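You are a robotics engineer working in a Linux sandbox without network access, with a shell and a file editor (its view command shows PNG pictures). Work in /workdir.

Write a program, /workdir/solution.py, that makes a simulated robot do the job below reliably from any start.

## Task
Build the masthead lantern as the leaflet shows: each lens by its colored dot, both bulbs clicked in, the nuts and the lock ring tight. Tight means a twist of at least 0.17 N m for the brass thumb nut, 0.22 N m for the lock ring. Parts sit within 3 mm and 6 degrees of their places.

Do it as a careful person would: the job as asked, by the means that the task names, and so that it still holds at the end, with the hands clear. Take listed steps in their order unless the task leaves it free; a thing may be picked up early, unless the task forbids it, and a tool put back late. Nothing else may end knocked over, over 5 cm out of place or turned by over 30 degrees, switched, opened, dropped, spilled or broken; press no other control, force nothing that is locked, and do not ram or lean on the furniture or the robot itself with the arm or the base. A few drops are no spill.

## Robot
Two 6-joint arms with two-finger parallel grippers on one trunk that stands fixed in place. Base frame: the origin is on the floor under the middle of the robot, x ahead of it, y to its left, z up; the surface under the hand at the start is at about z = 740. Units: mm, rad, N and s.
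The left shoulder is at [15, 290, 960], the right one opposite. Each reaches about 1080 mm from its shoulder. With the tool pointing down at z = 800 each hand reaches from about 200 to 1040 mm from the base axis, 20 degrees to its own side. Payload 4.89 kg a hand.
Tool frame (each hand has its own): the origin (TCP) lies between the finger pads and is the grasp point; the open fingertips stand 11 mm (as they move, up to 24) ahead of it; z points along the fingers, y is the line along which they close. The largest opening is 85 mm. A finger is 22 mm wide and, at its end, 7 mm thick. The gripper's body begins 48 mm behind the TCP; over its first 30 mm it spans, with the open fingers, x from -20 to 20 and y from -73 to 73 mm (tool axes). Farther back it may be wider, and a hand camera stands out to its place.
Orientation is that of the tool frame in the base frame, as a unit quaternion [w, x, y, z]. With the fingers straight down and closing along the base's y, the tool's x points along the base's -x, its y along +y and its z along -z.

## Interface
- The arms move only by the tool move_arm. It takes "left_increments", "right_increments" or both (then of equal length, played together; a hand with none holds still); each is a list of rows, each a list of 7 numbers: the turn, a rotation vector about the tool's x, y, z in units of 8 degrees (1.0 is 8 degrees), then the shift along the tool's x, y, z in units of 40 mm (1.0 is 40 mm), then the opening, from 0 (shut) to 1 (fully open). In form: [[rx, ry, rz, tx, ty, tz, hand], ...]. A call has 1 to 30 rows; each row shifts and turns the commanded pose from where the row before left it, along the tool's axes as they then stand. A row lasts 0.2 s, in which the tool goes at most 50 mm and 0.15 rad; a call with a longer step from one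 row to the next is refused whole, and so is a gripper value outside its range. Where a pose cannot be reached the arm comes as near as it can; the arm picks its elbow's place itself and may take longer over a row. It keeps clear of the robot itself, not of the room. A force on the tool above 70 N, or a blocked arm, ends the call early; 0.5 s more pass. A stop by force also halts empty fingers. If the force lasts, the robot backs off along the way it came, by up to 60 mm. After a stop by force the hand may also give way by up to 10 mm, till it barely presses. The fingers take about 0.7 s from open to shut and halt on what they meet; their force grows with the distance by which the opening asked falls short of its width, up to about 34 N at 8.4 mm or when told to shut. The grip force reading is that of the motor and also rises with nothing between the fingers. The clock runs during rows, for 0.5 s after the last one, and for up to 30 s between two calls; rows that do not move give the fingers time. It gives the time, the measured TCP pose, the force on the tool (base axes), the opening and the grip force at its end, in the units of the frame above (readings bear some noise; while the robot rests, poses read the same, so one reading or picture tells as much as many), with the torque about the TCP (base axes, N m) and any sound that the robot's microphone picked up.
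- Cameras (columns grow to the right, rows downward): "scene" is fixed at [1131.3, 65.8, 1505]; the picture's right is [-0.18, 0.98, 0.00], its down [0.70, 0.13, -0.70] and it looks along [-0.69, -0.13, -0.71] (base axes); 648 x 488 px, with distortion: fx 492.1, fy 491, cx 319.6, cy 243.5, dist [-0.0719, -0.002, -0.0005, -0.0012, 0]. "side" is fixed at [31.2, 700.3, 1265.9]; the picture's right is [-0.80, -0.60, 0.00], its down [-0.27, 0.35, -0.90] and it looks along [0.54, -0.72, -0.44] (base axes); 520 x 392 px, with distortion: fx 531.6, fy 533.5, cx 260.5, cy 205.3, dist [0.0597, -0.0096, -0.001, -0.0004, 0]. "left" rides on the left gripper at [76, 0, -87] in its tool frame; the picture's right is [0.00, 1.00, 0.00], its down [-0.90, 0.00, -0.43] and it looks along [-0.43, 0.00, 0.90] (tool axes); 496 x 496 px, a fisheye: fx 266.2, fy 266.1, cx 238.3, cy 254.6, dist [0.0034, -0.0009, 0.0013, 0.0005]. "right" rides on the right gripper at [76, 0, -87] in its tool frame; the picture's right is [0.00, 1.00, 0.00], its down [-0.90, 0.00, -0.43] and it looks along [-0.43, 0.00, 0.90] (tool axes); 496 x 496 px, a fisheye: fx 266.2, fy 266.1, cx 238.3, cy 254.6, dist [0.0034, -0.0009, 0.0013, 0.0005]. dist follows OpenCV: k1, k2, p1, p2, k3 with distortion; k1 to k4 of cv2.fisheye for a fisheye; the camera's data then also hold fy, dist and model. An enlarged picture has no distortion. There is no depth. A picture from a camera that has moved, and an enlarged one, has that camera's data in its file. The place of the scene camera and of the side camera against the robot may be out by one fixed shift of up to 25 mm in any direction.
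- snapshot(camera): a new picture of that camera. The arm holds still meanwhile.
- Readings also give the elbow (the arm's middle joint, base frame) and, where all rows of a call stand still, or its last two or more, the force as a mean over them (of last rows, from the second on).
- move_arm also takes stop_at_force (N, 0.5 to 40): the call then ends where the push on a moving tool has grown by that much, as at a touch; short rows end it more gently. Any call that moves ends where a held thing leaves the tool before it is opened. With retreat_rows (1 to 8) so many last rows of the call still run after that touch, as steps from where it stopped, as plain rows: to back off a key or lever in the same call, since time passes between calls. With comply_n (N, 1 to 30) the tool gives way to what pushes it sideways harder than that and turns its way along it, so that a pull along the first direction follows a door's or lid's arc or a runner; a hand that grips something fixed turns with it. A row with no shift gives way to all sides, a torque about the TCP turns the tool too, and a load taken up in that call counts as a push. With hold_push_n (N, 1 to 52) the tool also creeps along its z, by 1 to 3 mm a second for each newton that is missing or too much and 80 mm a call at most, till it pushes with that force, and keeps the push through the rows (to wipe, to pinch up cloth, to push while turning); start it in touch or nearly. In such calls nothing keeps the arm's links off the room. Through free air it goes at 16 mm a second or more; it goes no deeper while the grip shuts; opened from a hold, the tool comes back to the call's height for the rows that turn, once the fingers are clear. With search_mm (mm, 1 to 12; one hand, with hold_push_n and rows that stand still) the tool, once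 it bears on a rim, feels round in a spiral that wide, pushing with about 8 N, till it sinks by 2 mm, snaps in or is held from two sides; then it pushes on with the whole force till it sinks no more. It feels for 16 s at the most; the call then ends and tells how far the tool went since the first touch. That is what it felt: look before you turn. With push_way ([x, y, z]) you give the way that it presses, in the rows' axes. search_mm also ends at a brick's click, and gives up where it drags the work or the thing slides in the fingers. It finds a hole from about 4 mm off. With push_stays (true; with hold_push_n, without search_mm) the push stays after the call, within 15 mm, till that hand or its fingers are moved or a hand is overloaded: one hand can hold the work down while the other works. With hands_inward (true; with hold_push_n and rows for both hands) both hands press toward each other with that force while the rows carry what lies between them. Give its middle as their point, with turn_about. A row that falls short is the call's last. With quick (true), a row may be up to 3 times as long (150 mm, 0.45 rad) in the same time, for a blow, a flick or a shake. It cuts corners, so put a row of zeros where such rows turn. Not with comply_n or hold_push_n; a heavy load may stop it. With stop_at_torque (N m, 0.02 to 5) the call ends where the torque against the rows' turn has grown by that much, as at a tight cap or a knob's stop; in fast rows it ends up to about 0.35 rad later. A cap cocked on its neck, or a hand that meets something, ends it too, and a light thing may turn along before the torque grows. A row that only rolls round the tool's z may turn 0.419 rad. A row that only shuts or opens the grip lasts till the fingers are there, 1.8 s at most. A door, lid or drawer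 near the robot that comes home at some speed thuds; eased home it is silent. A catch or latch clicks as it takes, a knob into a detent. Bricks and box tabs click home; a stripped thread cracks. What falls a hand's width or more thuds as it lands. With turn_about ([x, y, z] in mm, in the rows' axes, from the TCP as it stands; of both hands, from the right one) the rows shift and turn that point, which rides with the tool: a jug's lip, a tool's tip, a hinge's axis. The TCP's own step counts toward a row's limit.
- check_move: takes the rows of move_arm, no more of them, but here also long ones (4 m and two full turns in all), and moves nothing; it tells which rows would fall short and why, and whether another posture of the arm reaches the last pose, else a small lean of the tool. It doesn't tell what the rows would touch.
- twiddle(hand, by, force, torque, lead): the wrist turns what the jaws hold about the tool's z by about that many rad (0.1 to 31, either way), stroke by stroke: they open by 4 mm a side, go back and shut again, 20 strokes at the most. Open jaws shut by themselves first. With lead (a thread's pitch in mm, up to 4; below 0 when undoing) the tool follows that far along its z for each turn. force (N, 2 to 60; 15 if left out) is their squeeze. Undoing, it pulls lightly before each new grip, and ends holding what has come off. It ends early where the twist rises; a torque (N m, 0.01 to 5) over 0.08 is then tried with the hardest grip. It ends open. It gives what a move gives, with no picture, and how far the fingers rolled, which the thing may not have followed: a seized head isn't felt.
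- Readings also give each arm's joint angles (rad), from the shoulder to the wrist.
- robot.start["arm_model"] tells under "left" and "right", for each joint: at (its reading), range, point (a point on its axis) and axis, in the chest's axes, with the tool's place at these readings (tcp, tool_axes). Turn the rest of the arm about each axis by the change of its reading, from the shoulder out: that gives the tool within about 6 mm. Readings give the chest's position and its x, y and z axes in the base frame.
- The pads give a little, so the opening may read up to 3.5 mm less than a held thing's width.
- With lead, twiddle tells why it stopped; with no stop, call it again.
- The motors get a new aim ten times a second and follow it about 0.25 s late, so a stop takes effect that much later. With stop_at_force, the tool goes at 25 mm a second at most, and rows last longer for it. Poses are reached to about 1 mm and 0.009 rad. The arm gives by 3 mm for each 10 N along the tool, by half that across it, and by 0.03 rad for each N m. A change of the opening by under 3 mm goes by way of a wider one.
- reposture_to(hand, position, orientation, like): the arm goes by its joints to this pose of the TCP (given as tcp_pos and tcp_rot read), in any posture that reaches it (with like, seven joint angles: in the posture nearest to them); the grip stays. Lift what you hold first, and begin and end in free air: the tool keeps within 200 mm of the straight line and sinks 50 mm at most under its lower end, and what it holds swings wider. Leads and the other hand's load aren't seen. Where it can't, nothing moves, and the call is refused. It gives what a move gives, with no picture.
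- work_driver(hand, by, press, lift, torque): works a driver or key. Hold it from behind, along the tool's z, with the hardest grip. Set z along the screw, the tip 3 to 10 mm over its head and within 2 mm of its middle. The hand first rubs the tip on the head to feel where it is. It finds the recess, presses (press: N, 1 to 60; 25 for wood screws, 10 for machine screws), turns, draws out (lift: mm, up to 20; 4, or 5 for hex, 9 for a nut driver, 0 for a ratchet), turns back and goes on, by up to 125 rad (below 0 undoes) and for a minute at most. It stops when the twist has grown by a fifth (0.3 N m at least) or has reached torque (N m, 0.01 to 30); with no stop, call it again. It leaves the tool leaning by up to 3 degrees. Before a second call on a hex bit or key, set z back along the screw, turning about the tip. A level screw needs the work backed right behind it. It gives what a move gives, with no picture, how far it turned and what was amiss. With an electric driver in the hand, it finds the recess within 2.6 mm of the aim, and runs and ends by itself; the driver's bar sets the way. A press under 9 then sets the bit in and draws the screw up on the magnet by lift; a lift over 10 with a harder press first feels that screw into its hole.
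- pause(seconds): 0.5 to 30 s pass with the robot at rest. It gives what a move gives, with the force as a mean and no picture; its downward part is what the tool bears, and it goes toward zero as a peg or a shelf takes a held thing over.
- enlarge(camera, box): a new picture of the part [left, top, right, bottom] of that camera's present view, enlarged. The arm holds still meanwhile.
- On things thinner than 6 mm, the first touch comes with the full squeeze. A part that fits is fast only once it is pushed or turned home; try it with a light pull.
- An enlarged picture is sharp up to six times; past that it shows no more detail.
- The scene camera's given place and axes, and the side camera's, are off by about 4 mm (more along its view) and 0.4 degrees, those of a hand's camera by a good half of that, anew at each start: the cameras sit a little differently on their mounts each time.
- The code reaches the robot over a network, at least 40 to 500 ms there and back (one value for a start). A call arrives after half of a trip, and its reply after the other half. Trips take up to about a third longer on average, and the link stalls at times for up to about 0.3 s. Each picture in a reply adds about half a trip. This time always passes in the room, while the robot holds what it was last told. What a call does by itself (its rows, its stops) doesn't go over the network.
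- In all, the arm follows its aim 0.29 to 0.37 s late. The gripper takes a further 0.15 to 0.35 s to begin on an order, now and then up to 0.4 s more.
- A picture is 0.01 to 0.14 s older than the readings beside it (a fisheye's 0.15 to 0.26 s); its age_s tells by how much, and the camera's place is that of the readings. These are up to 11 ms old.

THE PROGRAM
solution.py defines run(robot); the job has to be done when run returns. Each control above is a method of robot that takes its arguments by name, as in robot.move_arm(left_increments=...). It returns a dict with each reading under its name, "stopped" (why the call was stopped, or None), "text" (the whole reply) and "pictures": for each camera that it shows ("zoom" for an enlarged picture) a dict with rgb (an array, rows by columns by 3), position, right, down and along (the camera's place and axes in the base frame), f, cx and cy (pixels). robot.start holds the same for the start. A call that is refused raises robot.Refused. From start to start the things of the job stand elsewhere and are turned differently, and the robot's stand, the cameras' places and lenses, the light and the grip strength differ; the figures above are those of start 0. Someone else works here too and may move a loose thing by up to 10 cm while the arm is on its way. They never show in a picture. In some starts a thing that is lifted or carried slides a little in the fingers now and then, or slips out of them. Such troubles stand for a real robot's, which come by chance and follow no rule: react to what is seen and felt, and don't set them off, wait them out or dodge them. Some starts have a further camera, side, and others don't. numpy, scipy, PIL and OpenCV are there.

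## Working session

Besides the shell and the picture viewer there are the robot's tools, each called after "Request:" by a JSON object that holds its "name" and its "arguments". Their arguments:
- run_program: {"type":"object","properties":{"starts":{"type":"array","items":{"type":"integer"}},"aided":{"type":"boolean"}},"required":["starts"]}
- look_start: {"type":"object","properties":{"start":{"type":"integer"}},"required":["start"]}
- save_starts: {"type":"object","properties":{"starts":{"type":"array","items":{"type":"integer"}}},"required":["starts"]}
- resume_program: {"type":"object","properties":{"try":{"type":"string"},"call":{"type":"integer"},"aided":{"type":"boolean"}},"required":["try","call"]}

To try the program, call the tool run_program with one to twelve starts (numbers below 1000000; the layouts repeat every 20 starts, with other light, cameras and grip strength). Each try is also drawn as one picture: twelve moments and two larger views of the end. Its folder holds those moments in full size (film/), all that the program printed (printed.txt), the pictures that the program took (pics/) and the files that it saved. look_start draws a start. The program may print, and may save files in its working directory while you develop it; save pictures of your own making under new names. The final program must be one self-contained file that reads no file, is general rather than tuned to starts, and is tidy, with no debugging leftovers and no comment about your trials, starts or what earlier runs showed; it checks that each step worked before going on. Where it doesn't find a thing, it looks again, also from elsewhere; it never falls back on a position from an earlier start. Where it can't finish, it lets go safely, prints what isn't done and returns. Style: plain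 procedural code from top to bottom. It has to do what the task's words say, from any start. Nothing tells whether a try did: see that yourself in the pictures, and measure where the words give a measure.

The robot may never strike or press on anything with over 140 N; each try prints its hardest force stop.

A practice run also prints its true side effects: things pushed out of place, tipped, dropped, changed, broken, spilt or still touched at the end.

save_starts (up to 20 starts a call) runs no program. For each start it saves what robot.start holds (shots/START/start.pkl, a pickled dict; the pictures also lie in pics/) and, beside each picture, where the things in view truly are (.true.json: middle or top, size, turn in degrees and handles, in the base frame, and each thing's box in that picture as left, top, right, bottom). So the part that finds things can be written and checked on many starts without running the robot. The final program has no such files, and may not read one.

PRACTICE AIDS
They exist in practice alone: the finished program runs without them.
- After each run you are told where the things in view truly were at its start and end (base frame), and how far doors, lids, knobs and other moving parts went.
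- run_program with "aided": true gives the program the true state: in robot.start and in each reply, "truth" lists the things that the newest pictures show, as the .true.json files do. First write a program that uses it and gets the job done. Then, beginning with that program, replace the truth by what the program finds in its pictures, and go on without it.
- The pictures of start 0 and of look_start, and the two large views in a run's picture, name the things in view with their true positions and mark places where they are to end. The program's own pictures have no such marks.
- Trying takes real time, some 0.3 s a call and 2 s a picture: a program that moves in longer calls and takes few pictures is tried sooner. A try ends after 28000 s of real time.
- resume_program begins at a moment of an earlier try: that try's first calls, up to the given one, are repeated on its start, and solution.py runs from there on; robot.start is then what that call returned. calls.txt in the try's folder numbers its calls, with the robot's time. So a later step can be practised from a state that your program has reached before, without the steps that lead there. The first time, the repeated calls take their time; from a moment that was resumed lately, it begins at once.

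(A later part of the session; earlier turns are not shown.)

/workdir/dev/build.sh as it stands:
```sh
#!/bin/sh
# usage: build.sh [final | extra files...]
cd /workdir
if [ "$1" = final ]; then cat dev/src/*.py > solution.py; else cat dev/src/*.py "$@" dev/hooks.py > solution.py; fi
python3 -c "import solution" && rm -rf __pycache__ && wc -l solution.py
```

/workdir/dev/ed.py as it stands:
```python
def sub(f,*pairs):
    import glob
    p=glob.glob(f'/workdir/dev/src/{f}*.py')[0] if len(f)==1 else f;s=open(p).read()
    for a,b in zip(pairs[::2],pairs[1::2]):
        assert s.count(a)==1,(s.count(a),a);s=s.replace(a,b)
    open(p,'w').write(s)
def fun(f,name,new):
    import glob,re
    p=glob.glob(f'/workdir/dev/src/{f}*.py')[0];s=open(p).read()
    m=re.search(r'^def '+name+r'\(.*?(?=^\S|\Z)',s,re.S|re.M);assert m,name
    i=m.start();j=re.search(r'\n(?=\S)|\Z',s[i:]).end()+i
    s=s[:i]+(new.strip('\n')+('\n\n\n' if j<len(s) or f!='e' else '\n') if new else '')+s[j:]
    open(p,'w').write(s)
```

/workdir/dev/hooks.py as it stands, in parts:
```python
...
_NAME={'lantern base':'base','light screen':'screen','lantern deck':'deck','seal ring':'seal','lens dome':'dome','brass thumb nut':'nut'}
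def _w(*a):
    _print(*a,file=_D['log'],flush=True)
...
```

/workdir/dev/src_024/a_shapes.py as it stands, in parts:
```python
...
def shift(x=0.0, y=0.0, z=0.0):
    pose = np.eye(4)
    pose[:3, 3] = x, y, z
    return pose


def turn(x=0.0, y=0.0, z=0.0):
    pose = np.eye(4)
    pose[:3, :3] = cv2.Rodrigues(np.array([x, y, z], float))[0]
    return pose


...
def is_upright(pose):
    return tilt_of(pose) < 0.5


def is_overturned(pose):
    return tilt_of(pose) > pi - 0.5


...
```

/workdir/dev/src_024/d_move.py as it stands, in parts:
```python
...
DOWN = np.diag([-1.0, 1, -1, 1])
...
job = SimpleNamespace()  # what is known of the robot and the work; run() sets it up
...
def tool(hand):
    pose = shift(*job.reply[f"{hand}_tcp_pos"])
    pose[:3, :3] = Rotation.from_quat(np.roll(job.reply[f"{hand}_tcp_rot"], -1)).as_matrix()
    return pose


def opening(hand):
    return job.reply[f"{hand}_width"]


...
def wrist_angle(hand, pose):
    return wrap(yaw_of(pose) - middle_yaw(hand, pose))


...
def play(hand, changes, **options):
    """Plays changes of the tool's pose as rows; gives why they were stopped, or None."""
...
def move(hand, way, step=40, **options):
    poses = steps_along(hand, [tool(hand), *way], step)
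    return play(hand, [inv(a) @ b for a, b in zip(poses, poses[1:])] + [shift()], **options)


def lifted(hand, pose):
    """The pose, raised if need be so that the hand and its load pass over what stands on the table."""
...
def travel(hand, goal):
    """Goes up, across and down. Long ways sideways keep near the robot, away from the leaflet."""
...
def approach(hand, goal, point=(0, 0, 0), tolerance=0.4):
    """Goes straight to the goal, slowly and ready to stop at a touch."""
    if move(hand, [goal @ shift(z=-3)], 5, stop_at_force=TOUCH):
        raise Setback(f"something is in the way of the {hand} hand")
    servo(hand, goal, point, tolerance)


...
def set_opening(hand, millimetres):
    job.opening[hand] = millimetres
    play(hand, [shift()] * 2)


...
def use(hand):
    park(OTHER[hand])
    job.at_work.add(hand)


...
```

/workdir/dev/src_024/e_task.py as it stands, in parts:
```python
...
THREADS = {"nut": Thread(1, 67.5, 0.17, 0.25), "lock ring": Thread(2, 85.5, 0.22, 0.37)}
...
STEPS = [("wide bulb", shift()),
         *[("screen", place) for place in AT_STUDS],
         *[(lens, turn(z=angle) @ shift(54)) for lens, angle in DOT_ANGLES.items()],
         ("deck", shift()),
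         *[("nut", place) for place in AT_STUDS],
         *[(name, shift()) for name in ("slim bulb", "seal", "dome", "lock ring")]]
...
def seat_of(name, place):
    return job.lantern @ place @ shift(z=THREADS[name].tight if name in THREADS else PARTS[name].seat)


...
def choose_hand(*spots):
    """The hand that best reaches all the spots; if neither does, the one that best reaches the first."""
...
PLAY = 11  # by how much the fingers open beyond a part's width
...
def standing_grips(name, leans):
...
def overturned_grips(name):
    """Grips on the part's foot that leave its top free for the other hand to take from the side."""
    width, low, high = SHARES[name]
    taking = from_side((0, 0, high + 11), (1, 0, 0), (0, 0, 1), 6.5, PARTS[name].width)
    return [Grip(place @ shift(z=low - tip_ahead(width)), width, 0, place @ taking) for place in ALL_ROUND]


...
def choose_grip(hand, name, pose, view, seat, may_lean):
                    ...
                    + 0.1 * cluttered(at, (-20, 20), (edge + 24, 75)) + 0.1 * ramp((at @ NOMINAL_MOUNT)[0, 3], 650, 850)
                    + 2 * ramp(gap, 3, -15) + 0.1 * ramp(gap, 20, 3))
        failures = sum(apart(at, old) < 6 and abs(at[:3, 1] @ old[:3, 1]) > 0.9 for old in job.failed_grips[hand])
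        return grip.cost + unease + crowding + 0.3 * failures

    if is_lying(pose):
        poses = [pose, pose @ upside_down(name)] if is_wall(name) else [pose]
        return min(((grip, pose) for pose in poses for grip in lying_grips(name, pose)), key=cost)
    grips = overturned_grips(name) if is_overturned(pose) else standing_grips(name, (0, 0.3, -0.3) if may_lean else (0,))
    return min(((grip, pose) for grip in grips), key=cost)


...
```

Request:
{"name": "run_program", "arguments": {"starts": [100,101,102,103,104,105,106,107,108,109,110,111]}}

```text
start 100: the program ran to its end; ended at 1691 s after 627 calls; force stops 0; side effects: none; picture: runs/024_start100/film.png
truly, at the start (base frame, mm): lantern base middle [544.0, 50.0, 779.0], turned -157.0 degrees; light screen middle [541.0, -196.0, 778.0], turned 93.0 degrees; light screen middle [453.0, -112.0, 764.0], turned 86.0 degrees; light screen middle [633.0, -398.0, 764.0], turned -27.0 degrees; red lens middle [519.0, 232.0, 764.0], turned -40.0 degrees; green lens middle [475.0, 331.0, 764.0], turned -30.0 degrees; white lens middle [400.0, 220.0, 764.0], turned -145.0 degrees; lantern deck middle [667.0, 307.0, 763.0], turned -122.0 degrees; seal ring middle [679.0, -121.0, 744.0], turned -118.0 degrees; lens dome middle [626.0, -223.0, 760.0], turned -101.0 degrees; wide bulb middle [481.0, -278.0, 758.0], turned -8.0 degrees; slim bulb middle [385.0, -392.0, 759.0], turned 91.0 degrees; brass thumb nut middle [367.0, -98.0, 748.0], turned 107.0 degrees; brass thumb nut middle [404.0, -150.0, 748.0], turned -15.0 degrees; brass thumb nut middle [422.0, -305.0, 748.0], turned 76.0 degrees; lock ring middle [635.0, -316.0, 752.0], turned -149.0 degrees
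truly, at the end (base frame, mm): lantern base middle [542.0, 51.0, 779.0], turned -159.0 degrees; light screen middle [585.0, 50.0, 778.0], turned -1.0 degrees; light screen middle [527.0, 90.0, 778.0], turned 111.0 degrees; light screen middle [512.0, 22.0, 778.0], turned -137.0 degrees; red lens middle [498.0, 60.0, 778.0], turned 168.0 degrees; green lens middle [569.0, 88.0, 778.0], turned 56.0 degrees; white lens middle [558.0, 13.0, 778.0], turned -68.0 degrees; lantern deck middle [542.0, 51.0, 825.0], turned -158.0 degrees; seal ring middle [543.0, 51.0, 836.0], turned -119.0 degrees; lens dome middle [542.0, 51.0, 860.0], turned -86.0 degrees; wide bulb middle [542.0, 51.0, 779.0], turned 80.0 degrees; slim bulb middle [542.0, 51.0, 851.0], turned 90.0 degrees; brass thumb nut middle [499.0, 9.0, 816.0], turned 77.0 degrees; brass thumb nut middle [602.0, 50.0, 816.0], turned -42.0 degrees; brass thumb nut middle [521.0, 107.0, 816.0], turned 46.0 degrees; lock ring middle [542.0, 51.0, 836.0], turned -164.0 degrees
The lantern is built.

start 101: the program ran to its end; ended at 1526 s after 632 calls; force stops 0; side effects: none; picture: runs/024_start101/film.png
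truly, at the start (base frame, mm): lantern base middle [582.0, 196.0, 779.0], turned 14.0 degrees; light screen middle [568.0, 47.0, 764.0], turned 169.0 degrees; light screen middle [406.0, 212.0, 764.0], turned 30.0 degrees; light screen middle [435.0, 72.0, 764.0], turned 58.0 degrees; red lens middle [532.0, 325.0, 764.0], turned -112.0 degrees; green lens middle [358.0, 423.0, 764.0], turned -15.0 degrees; white lens middle [394.0, 306.0, 764.0], turned 164.0 degrees; lantern deck middle [475.0, 463.0, 763.0], turned -87.0 degrees; seal ring middle [647.0, -9.0, 744.0], turned 82.0 degrees; lens dome middle [537.0, -283.0, 760.0], turned -92.0 degrees; wide bulb middle [357.0, -47.0, 758.0], turned -147.0 degrees; slim bulb middle [490.0, -196.0, 759.0], turned 7.0 degrees; brass thumb nut middle [462.0, -22.0, 748.0], turned 83.0 degrees; brass thumb nut middle [427.0, -132.0, 748.0], turned -128.0 degrees; brass thumb nut middle [375.0, 34.0, 748.0], turned 141.0 degrees; lock ring middle [647.0, -134.0, 752.0], turned -124.0 degrees
truly, at the end (base frame, mm): lantern base middle [580.0, 196.0, 779.0], turned 17.0 degrees; light screen middle [613.0, 223.0, 778.0], turned 39.0 degrees; light screen middle [538.0, 201.0, 778.0], turned 174.0 degrees; light screen middle [592.0, 156.0, 778.0], turned -73.0 degrees; red lens middle [624.0, 184.0, 778.0], turned -17.0 degrees; green lens middle [551.0, 162.0, 778.0], turned -129.0 degrees; white lens middle [569.0, 236.0, 778.0], turned 106.0 degrees; lantern deck middle [581.0, 196.0, 825.0], turned 16.0 degrees; seal ring middle [581.0, 196.0, 836.0], turned 77.0 degrees; lens dome middle [581.0, 196.0, 860.0], turned -84.0 degrees; wide bulb middle [580.0, 196.0, 779.0], turned -145.0 degrees; slim bulb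 middle [581.0, 196.0, 851.0], turned 10.0 degrees; brass thumb nut middle [597.0, 139.0, 816.0], turned 71.0 degrees; brass thumb nut middle [521.0, 203.0, 816.0], turned -104.0 degrees; brass thumb nut middle [627.0, 234.0, 816.0], turned 114.0 degrees; lock ring middle [581.0, 196.0, 836.0], turned -136.0 degrees
Setback: the fingers did not close on the seal.
The lantern is built.

start 102: the program ran to its end; ended at 1740 s after 666 calls; force stops 0; side effects: none; picture: runs/024_start102/film.png
truly, at the start (base frame, mm): lantern base middle [514.0, 80.0, 779.0], turned 61.0 degrees; light screen middle [721.0, 23.0, 772.0], turned 89.0 degrees; light screen middle [351.0, 77.0, 764.0], turned -9.0 degrees; light screen middle [407.0, -197.0, 764.0], turned 52.0 degrees; red lens middle [533.0, 209.0, 764.0], turned 95.0 degrees; green lens middle [429.0, 415.0, 764.0], turned 171.0 degrees; white lens middle [368.0, 240.0, 764.0], turned 163.0 degrees; lantern deck middle [590.0, 346.0, 763.0], turned 69.0 degrees; seal ring middle [709.0, 31.0, 744.0], turned -150.0 degrees; lens dome middle [387.0, -266.0, 760.0], turned -103.0 degrees; wide bulb middle [467.0, -227.0, 758.0], turned 94.0 degrees; slim bulb middle [584.0, -358.0, 759.0], turned 6.0 degrees; brass thumb nut middle [385.0, 26.0, 748.0], turned -88.0 degrees; brass thumb nut middle [385.0, -110.0, 748.0], turned -104.0 degrees; brass thumb nut middle [429.0, -132.0, 748.0], turned -93.0 degrees; lock ring middle [675.0, -260.0, 752.0], turned 48.0 degrees
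truly, at the end (base frame, mm): lantern base middle [514.0, 79.0, 779.0], turned 55.0 degrees; light screen middle [478.0, 57.0, 778.0], turned -147.0 degrees; light screen middle [548.0, 55.0, 778.0], turned -35.0 degrees; light screen middle [523.0, 121.0, 778.0], turned 78.0 degrees; red lens middle [555.0, 96.0, 778.0], turned 21.0 degrees; green lens middle [514.0, 34.0, 778.0], turned -90.0 degrees; white lens middle [480.0, 102.0, 778.0], turned 145.0 degrees; lantern deck middle [514.0, 79.0, 825.0], turned 55.0 degrees; seal ring middle [514.0, 79.0, 836.0], turned -155.0 degrees; lens dome middle [514.0, 79.0, 860.0], turned -107.0 degrees; wide bulb middle [514.0, 79.0, 779.0], turned 88.0 degrees; slim bulb middle [514.0, 79.0, 851.0], turned 2.0 degrees; brass thumb nut middle [563.0, 45.0, 816.0], turned -119.0 degrees; brass thumb nut middle [463.0, 47.0, 816.0], turned -134.0 degrees; brass thumb nut middle [526.0, 138.0, 816.0], turned -36.0 degrees; lock ring middle [514.0, 79.0, 836.0], turned 34.0 degrees
Setback: the deck is not where it was seen.
Setback: the nut slipped out of the fingers.
The lantern is built.

start 103: the program ran to its end; ended at 1490 s after 584 calls; force stops 0; side effects: none; picture: runs/024_start103/film.png
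truly, at the start (base frame, mm): lantern base middle [516.0, 61.0, 779.0], turned -101.0 degrees; light screen middle [361.0, -210.0, 764.0], turned -83.0 degrees; light screen middle [727.0, -198.0, 764.0], turned 62.0 degrees; light screen middle [420.0, -331.0, 764.0], turned -112.0 degrees; red lens middle [690.0, 131.0, 764.0], turned -86.0 degrees; green lens middle [484.0, 383.0, 764.0], turned 144.0 degrees; white lens middle [394.0, 225.0, 764.0], turned -145.0 degrees; lantern deck middle [650.0, 396.0, 763.0], turned -163.0 degrees; seal ring middle [643.0, -153.0, 744.0], turned 3.0 degrees; lens dome middle [721.0, -12.0, 760.0], turned 68.0 degrees; wide bulb middle [467.0, -321.0, 758.0], turned 33.0 degrees; slim bulb middle [596.0, -259.0, 759.0], turned 10.0 degrees; brass thumb nut middle [393.0, 1.0, 748.0], turned -131.0 degrees; brass thumb nut middle [361.0, -134.0, 748.0], turned -146.0 degrees; brass thumb nut middle [372.0, -251.0, 748.0], turned -49.0 degrees; lock ring middle [622.0, -325.0, 752.0], turned -73.0 degrees
truly, at the end (base frame, mm): lantern base middle [515.0, 61.0, 779.0], turned -101.0 degrees; light screen middle [524.0, 20.0, 778.0], turned -78.0 degrees; light screen middle [473.0, 69.0, 778.0], turned 169.0 degrees; light screen middle [538.0, 97.0, 778.0], turned 57.0 degrees; red lens middle [483.0, 29.0, 778.0], turned -134.0 degrees; green lens middle [497.0, 104.0, 778.0], turned 113.0 degrees; white lens middle [555.0, 53.0, 778.0], turned -11.0 degrees; lantern deck middle [515.0, 61.0, 825.0], turned -101.0 degrees; seal ring middle [514.0, 61.0, 836.0], turned 4.0 degrees; lens dome middle [514.0, 61.0, 860.0], turned 70.0 degrees; wide bulb middle [515.0, 61.0, 779.0], turned 34.0 degrees; slim bulb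 middle [515.0, 61.0, 851.0], turned 11.0 degrees; brass thumb nut middle [456.0, 72.0, 816.0], turned -161.0 degrees; brass thumb nut middle [548.0, 111.0, 816.0], turned -169.0 degrees; brass thumb nut middle [527.0, 2.0, 816.0], turned -78.0 degrees; lock ring middle [515.0, 61.0, 836.0], turned -71.0 degrees
The lantern is built.

start 104: the program ran to its end; ended at 1844 s after 682 calls; force stops 0; side effects: none; picture: runs/024_start104/film.png
truly, at the start (base frame, mm): lantern base middle [391.0, 91.0, 779.0], turned 175.0 degrees; light screen middle [440.0, -67.0, 764.0], turned 180.0 degrees; light screen middle [345.0, -194.0, 764.0], turned -60.0 degrees; light screen middle [425.0, -168.0, 751.0], turned -154.0 degrees; red lens middle [443.0, 228.0, 764.0], turned -26.0 degrees; green lens middle [390.0, 439.0, 764.0], turned -80.0 degrees; white lens middle [345.0, 293.0, 764.0], turned 95.0 degrees; lantern deck middle [600.0, 334.0, 763.0], turned 0.0 degrees; seal ring middle [581.0, -23.0, 744.0], turned 8.0 degrees; lens dome middle [612.0, -379.0, 760.0], turned 73.0 degrees; wide bulb middle [629.0, -166.0, 758.0], turned 111.0 degrees; slim bulb middle [479.0, -349.0, 759.0], turned 91.0 degrees; brass thumb nut middle [305.0, -52.0, 748.0], turned 123.0 degrees; brass thumb nut middle [377.0, -168.0, 748.0], turned -1.0 degrees; brass thumb nut middle [328.0, -121.0, 748.0], turned -164.0 degrees; lock ring middle [646.0, -245.0, 752.0], turned -9.0 degrees
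truly, at the end (base frame, mm): lantern base middle [390.0, 91.0, 779.0], turned 177.0 degrees; light screen middle [393.0, 132.0, 778.0], turned 87.0 degrees; light screen middle [350.0, 77.0, 778.0], turned -161.0 degrees; light screen middle [427.0, 72.0, 778.0], turned -26.0 degrees; red lens middle [353.0, 117.0, 778.0], turned 144.0 degrees; green lens middle [429.0, 114.0, 778.0], turned 31.0 degrees; white lens middle [387.0, 49.0, 778.0], turned -94.0 degrees; lantern deck middle [389.0, 91.0, 825.0], turned 177.0 degrees; seal ring middle [389.0, 91.0, 836.0], turned 13.0 degrees; lens dome middle [390.0, 91.0, 860.0], turned 76.0 degrees; wide bulb middle [390.0, 91.0, 779.0], turned 143.0 degrees; slim bulb middle [389.0, 91.0, 851.0], turned 94.0 degrees; brass thumb nut middle [393.0, 151.0, 816.0], turned 108.0 degrees; brass thumb nut middle [444.0, 65.0, 816.0], turned -39.0 degrees; brass thumb nut middle [333.0, 71.0, 816.0], turned 167.0 degrees; lock ring middle [389.0, 91.0, 836.0], turned -24.0 degrees
Setback: the lock ring is not where it was seen.
The lantern is built.

start 105: the program ran to its end; ended at 1564 s after 599 calls; force stops 0; side effects: none; picture: runs/024_start105/film.png
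truly, at the start (base frame, mm): lantern base middle [543.0, 239.0, 779.0], turned 177.0 degrees; light screen middle [305.0, 117.0, 764.0], turned 45.0 degrees; light screen middle [307.0, -137.0, 764.0], turned 90.0 degrees; light screen middle [484.0, 106.0, 764.0], turned -5.0 degrees; red lens middle [484.0, 375.0, 764.0], turned 54.0 degrees; green lens middle [427.0, 490.0, 764.0], turned 60.0 degrees; white lens middle [346.0, 234.0, 764.0], turned 169.0 degrees; lantern deck middle [631.0, 472.0, 763.0], turned -17.0 degrees; seal ring middle [615.0, 57.0, 744.0], turned -105.0 degrees; lens dome middle [367.0, -145.0, 760.0], turned 62.0 degrees; wide bulb middle [581.0, -17.0, 758.0], turned -51.0 degrees; slim bulb middle [421.0, -69.0, 759.0], turned 25.0 degrees; brass thumb nut middle [423.0, 181.0, 748.0], turned -95.0 degrees; brass thumb nut middle [357.0, 58.0, 748.0], turned -66.0 degrees; brass thumb nut middle [391.0, 4.0, 748.0], turned -23.0 degrees; lock ring middle [654.0, -203.0, 752.0], turned -86.0 degrees
truly, at the end (base frame, mm): lantern base middle [543.0, 238.0, 779.0], turned 180.0 degrees; light screen middle [544.0, 280.0, 778.0], turned 90.0 degrees; light screen middle [582.0, 222.0, 778.0], turned -22.0 degrees; light screen middle [504.0, 222.0, 778.0], turned -158.0 degrees; red lens middle [505.0, 264.0, 778.0], turned 146.0 degrees; green lens middle [581.0, 263.0, 778.0], turned 33.0 degrees; white lens middle [543.0, 197.0, 778.0], turned -90.0 degrees; lantern deck middle [544.0, 238.0, 825.0], turned 180.0 degrees; seal ring middle [543.0, 238.0, 836.0], turned -101.0 degrees; lens dome middle [543.0, 238.0, 860.0], turned 77.0 degrees; wide bulb middle [543.0, 238.0, 779.0], turned -49.0 degrees; slim bulb middle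 [544.0, 238.0, 851.0], turned 29.0 degrees; brass thumb nut middle [599.0, 215.0, 816.0], turned -120.0 degrees; brass thumb nut middle [543.0, 298.0, 816.0], turned -92.0 degrees; brass thumb nut middle [488.0, 215.0, 816.0], turned -48.0 degrees; lock ring middle [544.0, 238.0, 836.0], turned -93.0 degrees
The lantern is built.

start 106: the program ran to its end; ended at 1935 s after 734 calls; force stops 0; side effects: none; picture: runs/024_start106/film.png
truly, at the start (base frame, mm): lantern base middle [465.0, 163.0, 779.0], turned 49.0 degrees; light screen middle [524.0, -231.0, 764.0], turned -138.0 degrees; light screen middle [627.0, 148.0, 764.0], turned 139.0 degrees; light screen middle [334.0, -74.0, 764.0], turned 2.0 degrees; red lens middle [436.0, 358.0, 764.0], turned -119.0 degrees; green lens middle [292.0, 528.0, 764.0], turned -51.0 degrees; white lens middle [318.0, 263.0, 764.0], turned 6.0 degrees; lantern deck middle [494.0, 517.0, 763.0], turned 169.0 degrees; seal ring middle [541.0, -16.0, 744.0], turned -171.0 degrees; lens dome middle [624.0, -85.0, 760.0], turned 60.0 degrees; wide bulb middle [343.0, 17.0, 758.0], turned 41.0 degrees; slim bulb middle [358.0, -171.0, 759.0], turned -97.0 degrees; brass thumb nut middle [296.0, 9.0, 748.0], turned 65.0 degrees; brass thumb nut middle [282.0, 55.0, 748.0], turned -98.0 degrees; brass thumb nut middle [275.0, -58.0, 748.0], turned 35.0 degrees; lock ring middle [607.0, -227.0, 752.0], turned -157.0 degrees
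truly, at the end (base frame, mm): lantern base middle [465.0, 163.0, 779.0], turned 57.0 degrees; light screen middle [473.0, 205.0, 778.0], turned 80.0 degrees; light screen middle [500.0, 140.0, 778.0], turned -33.0 degrees; light screen middle [431.0, 139.0, 778.0], turned -146.0 degrees; red lens middle [507.0, 181.0, 778.0], turned 22.0 degrees; green lens middle [466.0, 118.0, 778.0], turned -89.0 degrees; white lens middle [431.0, 187.0, 778.0], turned 145.0 degrees; lantern deck middle [466.0, 163.0, 825.0], turned 57.0 degrees; seal ring middle [466.0, 163.0, 836.0], turned -163.0 degrees; lens dome middle [465.0, 164.0, 860.0], turned 65.0 degrees; wide bulb middle [465.0, 163.0, 779.0], turned 49.0 degrees; slim bulb middle [466.0, 163.0, 851.0], turned -91.0 degrees; brass thumb nut middle [416.0, 129.0, 816.0], turned 54.0 degrees; brass thumb nut middle [476.0, 222.0, 816.0], turned -118.0 degrees; brass thumb nut middle [515.0, 130.0, 816.0], turned 15.0 degrees; lock ring middle [466.0, 163.0, 836.0], turned -164.0 degrees
Setback: the green lens moved as the fingers closed.
Setback: the green lens moved as the fingers closed.
Setback: the green lens moved as the fingers closed.
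Setback: the nut is not where it was seen.
The lantern is built.

start 107: the program ran to its end; ended at 1693 s after 615 calls; force stops 0; side effects: none; picture: runs/024_start107/film.png
truly, at the start (base frame, mm): lantern base middle [612.0, 108.0, 779.0], turned -62.0 degrees; light screen middle [412.0, 216.0, 764.0], turned -103.0 degrees; light screen middle [697.0, -87.0, 764.0], turned -5.0 degrees; light screen middle [451.0, -99.0, 764.0], turned 124.0 degrees; red lens middle [534.0, 261.0, 764.0], turned -84.0 degrees; green lens middle [411.0, 471.0, 764.0], turned -153.0 degrees; white lens middle [441.0, 345.0, 764.0], turned 171.0 degrees; lantern deck middle [579.0, 404.0, 763.0], turned 130.0 degrees; seal ring middle [611.0, -61.0, 744.0], turned -173.0 degrees; lens dome middle [677.0, -293.0, 760.0], turned 131.0 degrees; wide bulb middle [675.0, -123.0, 758.0], turned -84.0 degrees; slim bulb middle [467.0, -290.0, 759.0], turned 111.0 degrees; brass thumb nut middle [428.0, -13.0, 748.0], turned 175.0 degrees; brass thumb nut middle [396.0, -66.0, 748.0], turned 124.0 degrees; brass thumb nut middle [452.0, -199.0, 748.0], turned -18.0 degrees; lock ring middle [792.0, -65.0, 752.0], turned 153.0 degrees
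truly, at the end (base frame, mm): lantern base middle [613.0, 109.0, 779.0], turned -66.0 degrees; light screen middle [613.0, 151.0, 778.0], turned 91.0 degrees; light screen middle [575.0, 91.0, 778.0], turned -156.0 degrees; light screen middle [644.0, 79.0, 778.0], turned -43.0 degrees; red lens middle [607.0, 64.0, 778.0], turned -98.0 degrees; green lens middle [574.0, 133.0, 778.0], turned 148.0 degrees; white lens middle [651.0, 125.0, 778.0], turned 24.0 degrees; lantern deck middle [612.0, 108.0, 825.0], turned -67.0 degrees; seal ring middle [613.0, 108.0, 836.0], turned -176.0 degrees; lens dome middle [612.0, 109.0, 860.0], turned 125.0 degrees; wide bulb middle [613.0, 109.0, 779.0], turned -119.0 degrees; slim bulb middle [612.0, 108.0, 851.0], turned 107.0 degrees; brass thumb nut middle [656.0, 67.0, 816.0], turned 163.0 degrees; brass thumb nut middle [558.0, 84.0, 816.0], turned 91.0 degrees; brass thumb nut middle [612.0, 169.0, 816.0], turned -7.0 degrees; lock ring middle [612.0, 108.0, 836.0], turned 133.0 degrees
The lantern is built.

start 108: the program ran to its end; ended at 1728 s after 627 calls; force stops 0; side effects: none; picture: runs/024_start108/film.png
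truly, at the start (base frame, mm): lantern base middle [401.0, 145.0, 779.0], turned -73.0 degrees; light screen middle [528.0, 19.0, 778.0], turned -135.0 degrees; light screen middle [529.0, -131.0, 778.0], turned 101.0 degrees; light screen middle [501.0, -273.0, 764.0], turned 37.0 degrees; red lens middle [416.0, 321.0, 764.0], turned 150.0 degrees; green lens middle [371.0, 417.0, 764.0], turned -68.0 degrees; white lens middle [314.0, 305.0, 764.0], turned 102.0 degrees; lantern deck middle [559.0, 485.0, 763.0], turned 68.0 degrees; seal ring middle [571.0, 82.0, 744.0], turned 89.0 degrees; lens dome middle [655.0, -107.0, 760.0], turned -104.0 degrees; wide bulb middle [617.0, -6.0, 758.0], turned 60.0 degrees; slim bulb middle [374.0, -164.0, 759.0], turned -47.0 degrees; brass thumb nut middle [389.0, 12.0, 748.0], turned 98.0 degrees; brass thumb nut middle [338.0, 18.0, 748.0], turned -89.0 degrees; brass thumb nut middle [335.0, -85.0, 748.0], turned 99.0 degrees; lock ring middle [602.0, -198.0, 752.0], turned -101.0 degrees
truly, at the end (base frame, mm): lantern base middle [400.0, 145.0, 779.0], turned -72.0 degrees; light screen middle [361.0, 131.0, 778.0], turned -162.0 degrees; light screen middle [404.0, 187.0, 778.0], turned 85.0 degrees; light screen middle [428.0, 112.0, 778.0], turned -49.0 degrees; red lens middle [388.0, 101.0, 778.0], turned -105.0 degrees; green lens middle [364.0, 172.0, 778.0], turned 142.0 degrees; white lens middle [440.0, 158.0, 778.0], turned 18.0 degrees; lantern deck middle [401.0, 145.0, 825.0], turned -72.0 degrees; seal ring middle [400.0, 145.0, 836.0], turned 60.0 degrees; lens dome middle [400.0, 145.0, 860.0], turned -105.0 degrees; wide bulb middle [400.0, 145.0, 779.0], turned 61.0 degrees; slim bulb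 middle [401.0, 145.0, 851.0], turned -46.0 degrees; brass thumb nut middle [343.0, 126.0, 816.0], turned 9.0 degrees; brass thumb nut middle [439.0, 99.0, 816.0], turned -147.0 degrees; brass thumb nut middle [405.0, 205.0, 816.0], turned 114.0 degrees; lock ring middle [401.0, 145.0, 836.0], turned -114.0 degrees
Setback: the fingers did not close on the deck.
The lantern is built.

start 109: the program ran to its end; ended at 1923 s after 604 calls; force stops 0; side effects: none; picture: runs/024_start109/film.png
truly, at the start (base frame, mm): lantern base middle [500.0, 187.0, 779.0], turned 14.0 degrees; light screen middle [661.0, -57.0, 764.0], turned 109.0 degrees; light screen middle [602.0, -217.0, 764.0], turned 177.0 degrees; light screen middle [536.0, -266.0, 764.0], turned 81.0 degrees; red lens middle [342.0, 312.0, 764.0], turned -81.0 degrees; green lens middle [337.0, 446.0, 764.0], turned -173.0 degrees; white lens middle [334.0, 203.0, 764.0], turned 161.0 degrees; lantern deck middle [474.0, 471.0, 763.0], turned 157.0 degrees; seal ring middle [582.0, 22.0, 744.0], turned -67.0 degrees; lens dome middle [673.0, 81.0, 760.0], turned -33.0 degrees; wide bulb middle [418.0, -34.0, 758.0], turned 86.0 degrees; slim bulb middle [392.0, -214.0, 759.0], turned -36.0 degrees; brass thumb nut middle [471.0, 70.0, 748.0], turned -88.0 degrees; brass thumb nut middle [341.0, 83.0, 748.0], turned -48.0 degrees; brass thumb nut middle [368.0, -1.0, 748.0], turned -46.0 degrees; lock ring middle [616.0, -148.0, 752.0], turned -29.0 degrees
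truly, at the end (base frame, mm): lantern base middle [499.0, 187.0, 779.0], turned 9.0 degrees; light screen middle [458.0, 196.0, 778.0], turned 167.0 degrees; light screen middle [506.0, 145.0, 778.0], turned -80.0 degrees; light screen middle [535.0, 209.0, 778.0], turned 32.0 degrees; red lens middle [540.0, 168.0, 778.0], turned -24.0 degrees; green lens middle [467.0, 156.0, 778.0], turned -137.0 degrees; white lens middle [492.0, 226.0, 778.0], turned 100.0 degrees; lantern deck middle [500.0, 187.0, 825.0], turned 9.0 degrees; seal ring middle [499.0, 187.0, 836.0], turned -100.0 degrees; lens dome middle [499.0, 187.0, 860.0], turned -35.0 degrees; wide bulb middle [499.0, 187.0, 779.0], turned 81.0 degrees; slim bulb middle [500.0, 187.0, 851.0], turned -54.0 degrees; brass thumb nut middle [550.0, 218.0, 816.0], turned 140.0 degrees; brass thumb nut middle [441.0, 200.0, 816.0], turned -73.0 degrees; brass thumb nut middle [509.0, 127.0, 816.0], turned -85.0 degrees; lock ring middle [500.0, 187.0, 836.0], turned -46.0 degrees
Setback: the deck slipped out of the fingers.
The lantern is built.

start 110: the program ran to its end; ended at 2042 s after 685 calls; force stops 0; side effects: none; picture: runs/024_start110/film.png
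truly, at the start (base frame, mm): lantern base middle [502.0, 86.0, 779.0], turned -90.0 degrees; light screen middle [306.0, -156.0, 764.0], turned -31.0 degrees; light screen middle [360.0, -7.0, 764.0], turned 136.0 degrees; light screen middle [359.0, -252.0, 764.0], turned 50.0 degrees; red lens middle [430.0, 217.0, 764.0], turned 60.0 degrees; green lens middle [280.0, 250.0, 764.0], turned -176.0 degrees; white lens middle [337.0, 263.0, 764.0], turned -5.0 degrees; lantern deck middle [481.0, 451.0, 763.0], turned 179.0 degrees; seal ring middle [626.0, 45.0, 744.0], turned -79.0 degrees; lens dome middle [317.0, 88.0, 760.0], turned -141.0 degrees; wide bulb middle [409.0, -318.0, 758.0], turned 172.0 degrees; slim bulb middle [403.0, -357.0, 759.0], turned -45.0 degrees; brass thumb nut middle [344.0, -23.0, 748.0], turned 23.0 degrees; brass thumb nut middle [345.0, -75.0, 748.0], turned 10.0 degrees; brass thumb nut middle [297.0, -106.0, 748.0], turned 89.0 degrees; lock ring middle [592.0, -229.0, 752.0], turned 84.0 degrees
truly, at the end (base frame, mm): lantern base middle [501.0, 88.0, 779.0], turned -94.0 degrees; light screen middle [458.0, 91.0, 778.0], turned 176.0 degrees; light screen middle [520.0, 126.0, 778.0], turned 64.0 degrees; light screen middle [514.0, 48.0, 778.0], turned -71.0 degrees; red lens middle [473.0, 52.0, 778.0], turned -127.0 degrees; green lens middle [478.0, 127.0, 778.0], turned 121.0 degrees; white lens middle [542.0, 85.0, 778.0], turned -4.0 degrees; lantern deck middle [501.0, 87.0, 825.0], turned -94.0 degrees; seal ring middle [501.0, 88.0, 836.0], turned -21.0 degrees; lens dome middle [500.0, 88.0, 860.0], turned -144.0 degrees; wide bulb middle [501.0, 88.0, 779.0], turned 138.0 degrees; slim bulb middle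 [501.0, 87.0, 851.0], turned -57.0 degrees; brass thumb nut middle [520.0, 31.0, 816.0], turned -6.0 degrees; brass thumb nut middle [441.0, 92.0, 816.0], turned -7.0 degrees; brass thumb nut middle [527.0, 142.0, 816.0], turned 59.0 degrees; lock ring middle [501.0, 87.0, 836.0], turned 65.0 degrees
Setback: the fingers did not close on the nut.
The lantern is built.

start 111: the program ran to its end; ended at 1779 s after 625 calls; force stops 0; side effects: none; picture: runs/024_start111/film.png
truly, at the start (base frame, mm): lantern base middle [624.0, 90.0, 779.0], turned 99.0 degrees; light screen middle [350.0, -258.0, 764.0], turned 58.0 degrees; light screen middle [647.0, -351.0, 764.0], turned -124.0 degrees; light screen middle [493.0, -15.0, 764.0], turned -5.0 degrees; red lens middle [491.0, 217.0, 764.0], turned -170.0 degrees; green lens middle [405.0, 306.0, 764.0], turned -104.0 degrees; white lens middle [448.0, 85.0, 764.0], turned -127.0 degrees; lantern deck middle [667.0, 371.0, 763.0], turned -30.0 degrees; seal ring middle [741.0, -70.0, 744.0], turned 139.0 degrees; lens dome middle [733.0, -185.0, 760.0], turned -18.0 degrees; wide bulb middle [601.0, -230.0, 749.0], turned -104.0 degrees; slim bulb middle [586.0, -338.0, 759.0], turned 51.0 degrees; brass thumb nut middle [392.0, -138.0, 748.0], turned -22.0 degrees; brass thumb nut middle [468.0, -143.0, 748.0], turned -4.0 degrees; brass thumb nut middle [445.0, -198.0, 748.0], turned -137.0 degrees; lock ring middle [648.0, -253.0, 752.0], turned 15.0 degrees
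truly, at the end (base frame, mm): lantern base middle [623.0, 90.0, 779.0], turned 92.0 degrees; light screen middle [606.0, 129.0, 778.0], turned 115.0 degrees; light screen middle [609.0, 51.0, 778.0], turned -110.0 degrees; light screen middle [666.0, 92.0, 778.0], turned 3.0 degrees; red lens middle [647.0, 129.0, 778.0], turned 59.0 degrees; green lens middle [651.0, 54.0, 778.0], turned -53.0 degrees; white lens middle [582.0, 88.0, 778.0], turned -176.0 degrees; lantern deck middle [624.0, 91.0, 825.0], turned 92.0 degrees; seal ring middle [624.0, 90.0, 836.0], turned 133.0 degrees; lens dome middle [623.0, 90.0, 860.0], turned -24.0 degrees; wide bulb middle [623.0, 90.0, 779.0], turned 170.0 degrees; slim bulb middle [624.0, 91.0, 851.0], turned 59.0 degrees; brass thumb nut middle [598.0, 145.0, 816.0], turned -52.0 degrees; brass thumb nut middle [683.0, 93.0, 816.0], turned -32.0 degrees; brass thumb nut middle [603.0, 34.0, 816.0], turned -133.0 degrees; lock ring middle [624.0, 91.0, 836.0], turned -3.0 degrees
The lantern is built.
```

```bash
cd /workdir; ls dev; grep -m4 twiddle runs/024_start109/calls.txt | cut -c1-260; for d in runs/024*; do echo -n "$(grep -c twiddle $d/calls.txt) "; done; cat dev/x_t*.py | head -60
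```

```text
ba1.py
ba2.py
base0.py
build.sh
cal.pkl
collect.py
ds.py
ed.py
hooks.py
lab.py
meas.py
meas2.py
meas3.py
mech.py
mont.py
mosaic.py
src
src_016
src_020
src_021
src_022
src_024
x_flip.py
x_lie.py
x_tight.py
380 706.4 s twiddle
381 768.6 s twiddle
382 849.9 s twiddle
383 922.0 s twiddle
11 11 11 11 11 11 12 11 11 15 15 11 

def run(robot):
    vars(job).update(robot=robot, reply=robot.start, opening=dict.fromkeys(SIDE, 85), at_work=set(), holds={},
                     mount=dict.fromkeys(SIDE, NOMINAL_MOUNT), lantern=shift(z=TABLE), done=0, leads={}, clicked=False)
    h='left';use(h);set_opening(h,80);n='lock ring'
    t=[t for t in job.reply['truth'] if t['name']==n][0]
    T=shift(*t['centre'][:2],t['foot_top_z'][0]);g=from_top(n,shift(),PARTS[n].tip)
    job.opening[h]=PARTS[n].width+PLAY
    travel(h,shift(z=60)@T@g);approach(h,T@g);set_opening(h,0)
    def rd():
        r=job.reply;u=[x for x in r['truth'] if x['name']==n][0]
        b=[x for x in r['truth'] if x['name']=='lantern deck'][0]
        return f"{np.degrees(yaw_of(tool(h))):.0f}:M{r[h+'_moment'][2]:.2f}/rel{u['yaw']-b['yaw']:.0f}/b{b['yaw']:.0f}/F{r[h+'_ft_force'][2]:.0f}/z{tool(h)[2,3]:.1f}"
    print('grip',job.reply[h+'_grip_force'],rd())
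    for rep in range(2):
        set_opening(h,0)
        play(h,[shift()]*4+[turn(z=-0.05)]*22,hold_push_n=10);print('undone',rd())
        if rep==0:
            r=ask('twiddle',hand=h,by=31,lead=2,force=15,torque=0.15);print('twiddle',r['stopped'],rd())
            set_opening(h,0)
            for tq in (0.36,):
                s=play(h,[shift()]*4+[turn(z=0.02)]*26,hold_push_n=10,stop_at_torque=tq);print(tq,s,rd())
                set_opening(h,68);print(rd())
        else:
            o=[]
            play(h,[turn(z=0.05)]*8,hold_push_n=10)
            for k in range(24):
                play(h,[turn(z=0.015)]*3,hold_push_n=10);o.append(rd())
            print(' '.join(o))
    set_opening(h,PARTS[n].width+PLAY);move(h,[tool(h)@shift(z=-40)],7)
```

View /workdir/runs/024_start106/film.png

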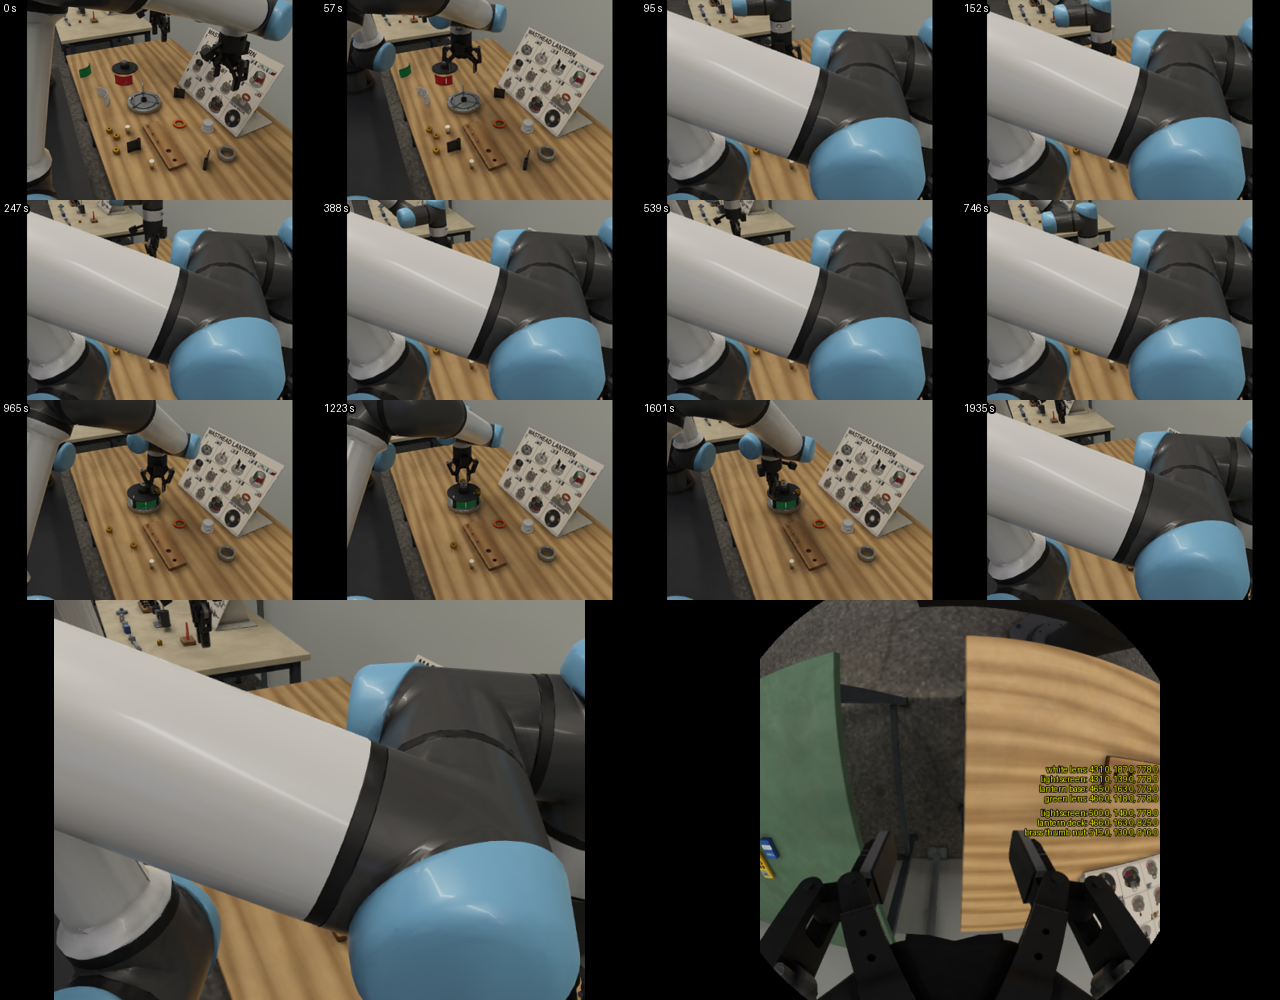

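```bash
cd /workdir && cat > dev/x_torque.py <<'P'


# ======== experiment: after the build, find the twist at which each threaded part turns on
_withdraw = withdraw
_ONCE = []
def withdraw():
    if not _ONCE and job.done == len(STEPS):
        _ONCE.append(1)
        for name, place in STEPS:
            if name in THREADS:
                pose = seat_of(name, place)
                h = choose_hand(pose[:2, 3]); use(h)
                at = min((pose @ turn(z=a) for a in (0, pi)), key=lambda p: abs(wrist_angle(h, p @ DOWN)))
                grip = standing_grips(name, [0])[0]
                job.opening[h] = grip.width + PLAY
                travel(h, lifted(h, at @ grip.pose)); approach(h, at @ grip.pose)
                def rel():
                    T = job.reply["truth"]
                    u = min((t for t in T if _NAME.get(t["name"], t["name"]) == name), key=lambda t: norm(pose[:3, 3] - t["centre"]), default=None)
                    b = [t for t in T if t["name"] in ("lantern deck", "lantern base")][0]
                    return (u["yaw"] - b["yaw"] if u else np.nan), b["yaw"]
                out = []; r0, b0 = rel()
                for tq in THREADS[name].needed + np.array([0.01, 0.06, 0.12, 0.2]):
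                    set_opening(h, 0)
                    s = play(h, [shift()] * 5 + [turn(z=0.01)] * 25, hold_push_n=8, stop_at_torque=tq) or ""
                    m, g = job.reply[h + "_moment"][2], job.reply[h + "_grip_force"]
                    set_opening(h, grip.width + PLAY); r, b = rel()
                    out.append(f"{tq:.2f}{'S' if 'torque' in s else '-'} M{m:.2f} d{(r - r0 + 180) % 360 - 180:.0f}/b{(b - b0 + 180) % 360 - 180:.0f}")
                    move(h, [at @ grip.pose], 3)
                _w("TORQUE", name, f"g{g:.0f}", " | ".join(out))
                move(h, [lifted(h, tool(h))], 7)
    _withdraw()
P
./py - <<'P'
from ed import *
sub('e','''    grips = overturned_grips(name) if is_overturned(pose) else standing_grips(name, (0, 0.3, -0.3) if may_lean else (0,))
''','''    leans = (0, 0.3, -0.3) if may_lean else (0,)
    grips = standing_grips(name, leans) if is_upright(pose) else overturned_grips(name)
''')
P
dev/build.sh dev/x_torque.py
```

```text
1430 solution.py
```

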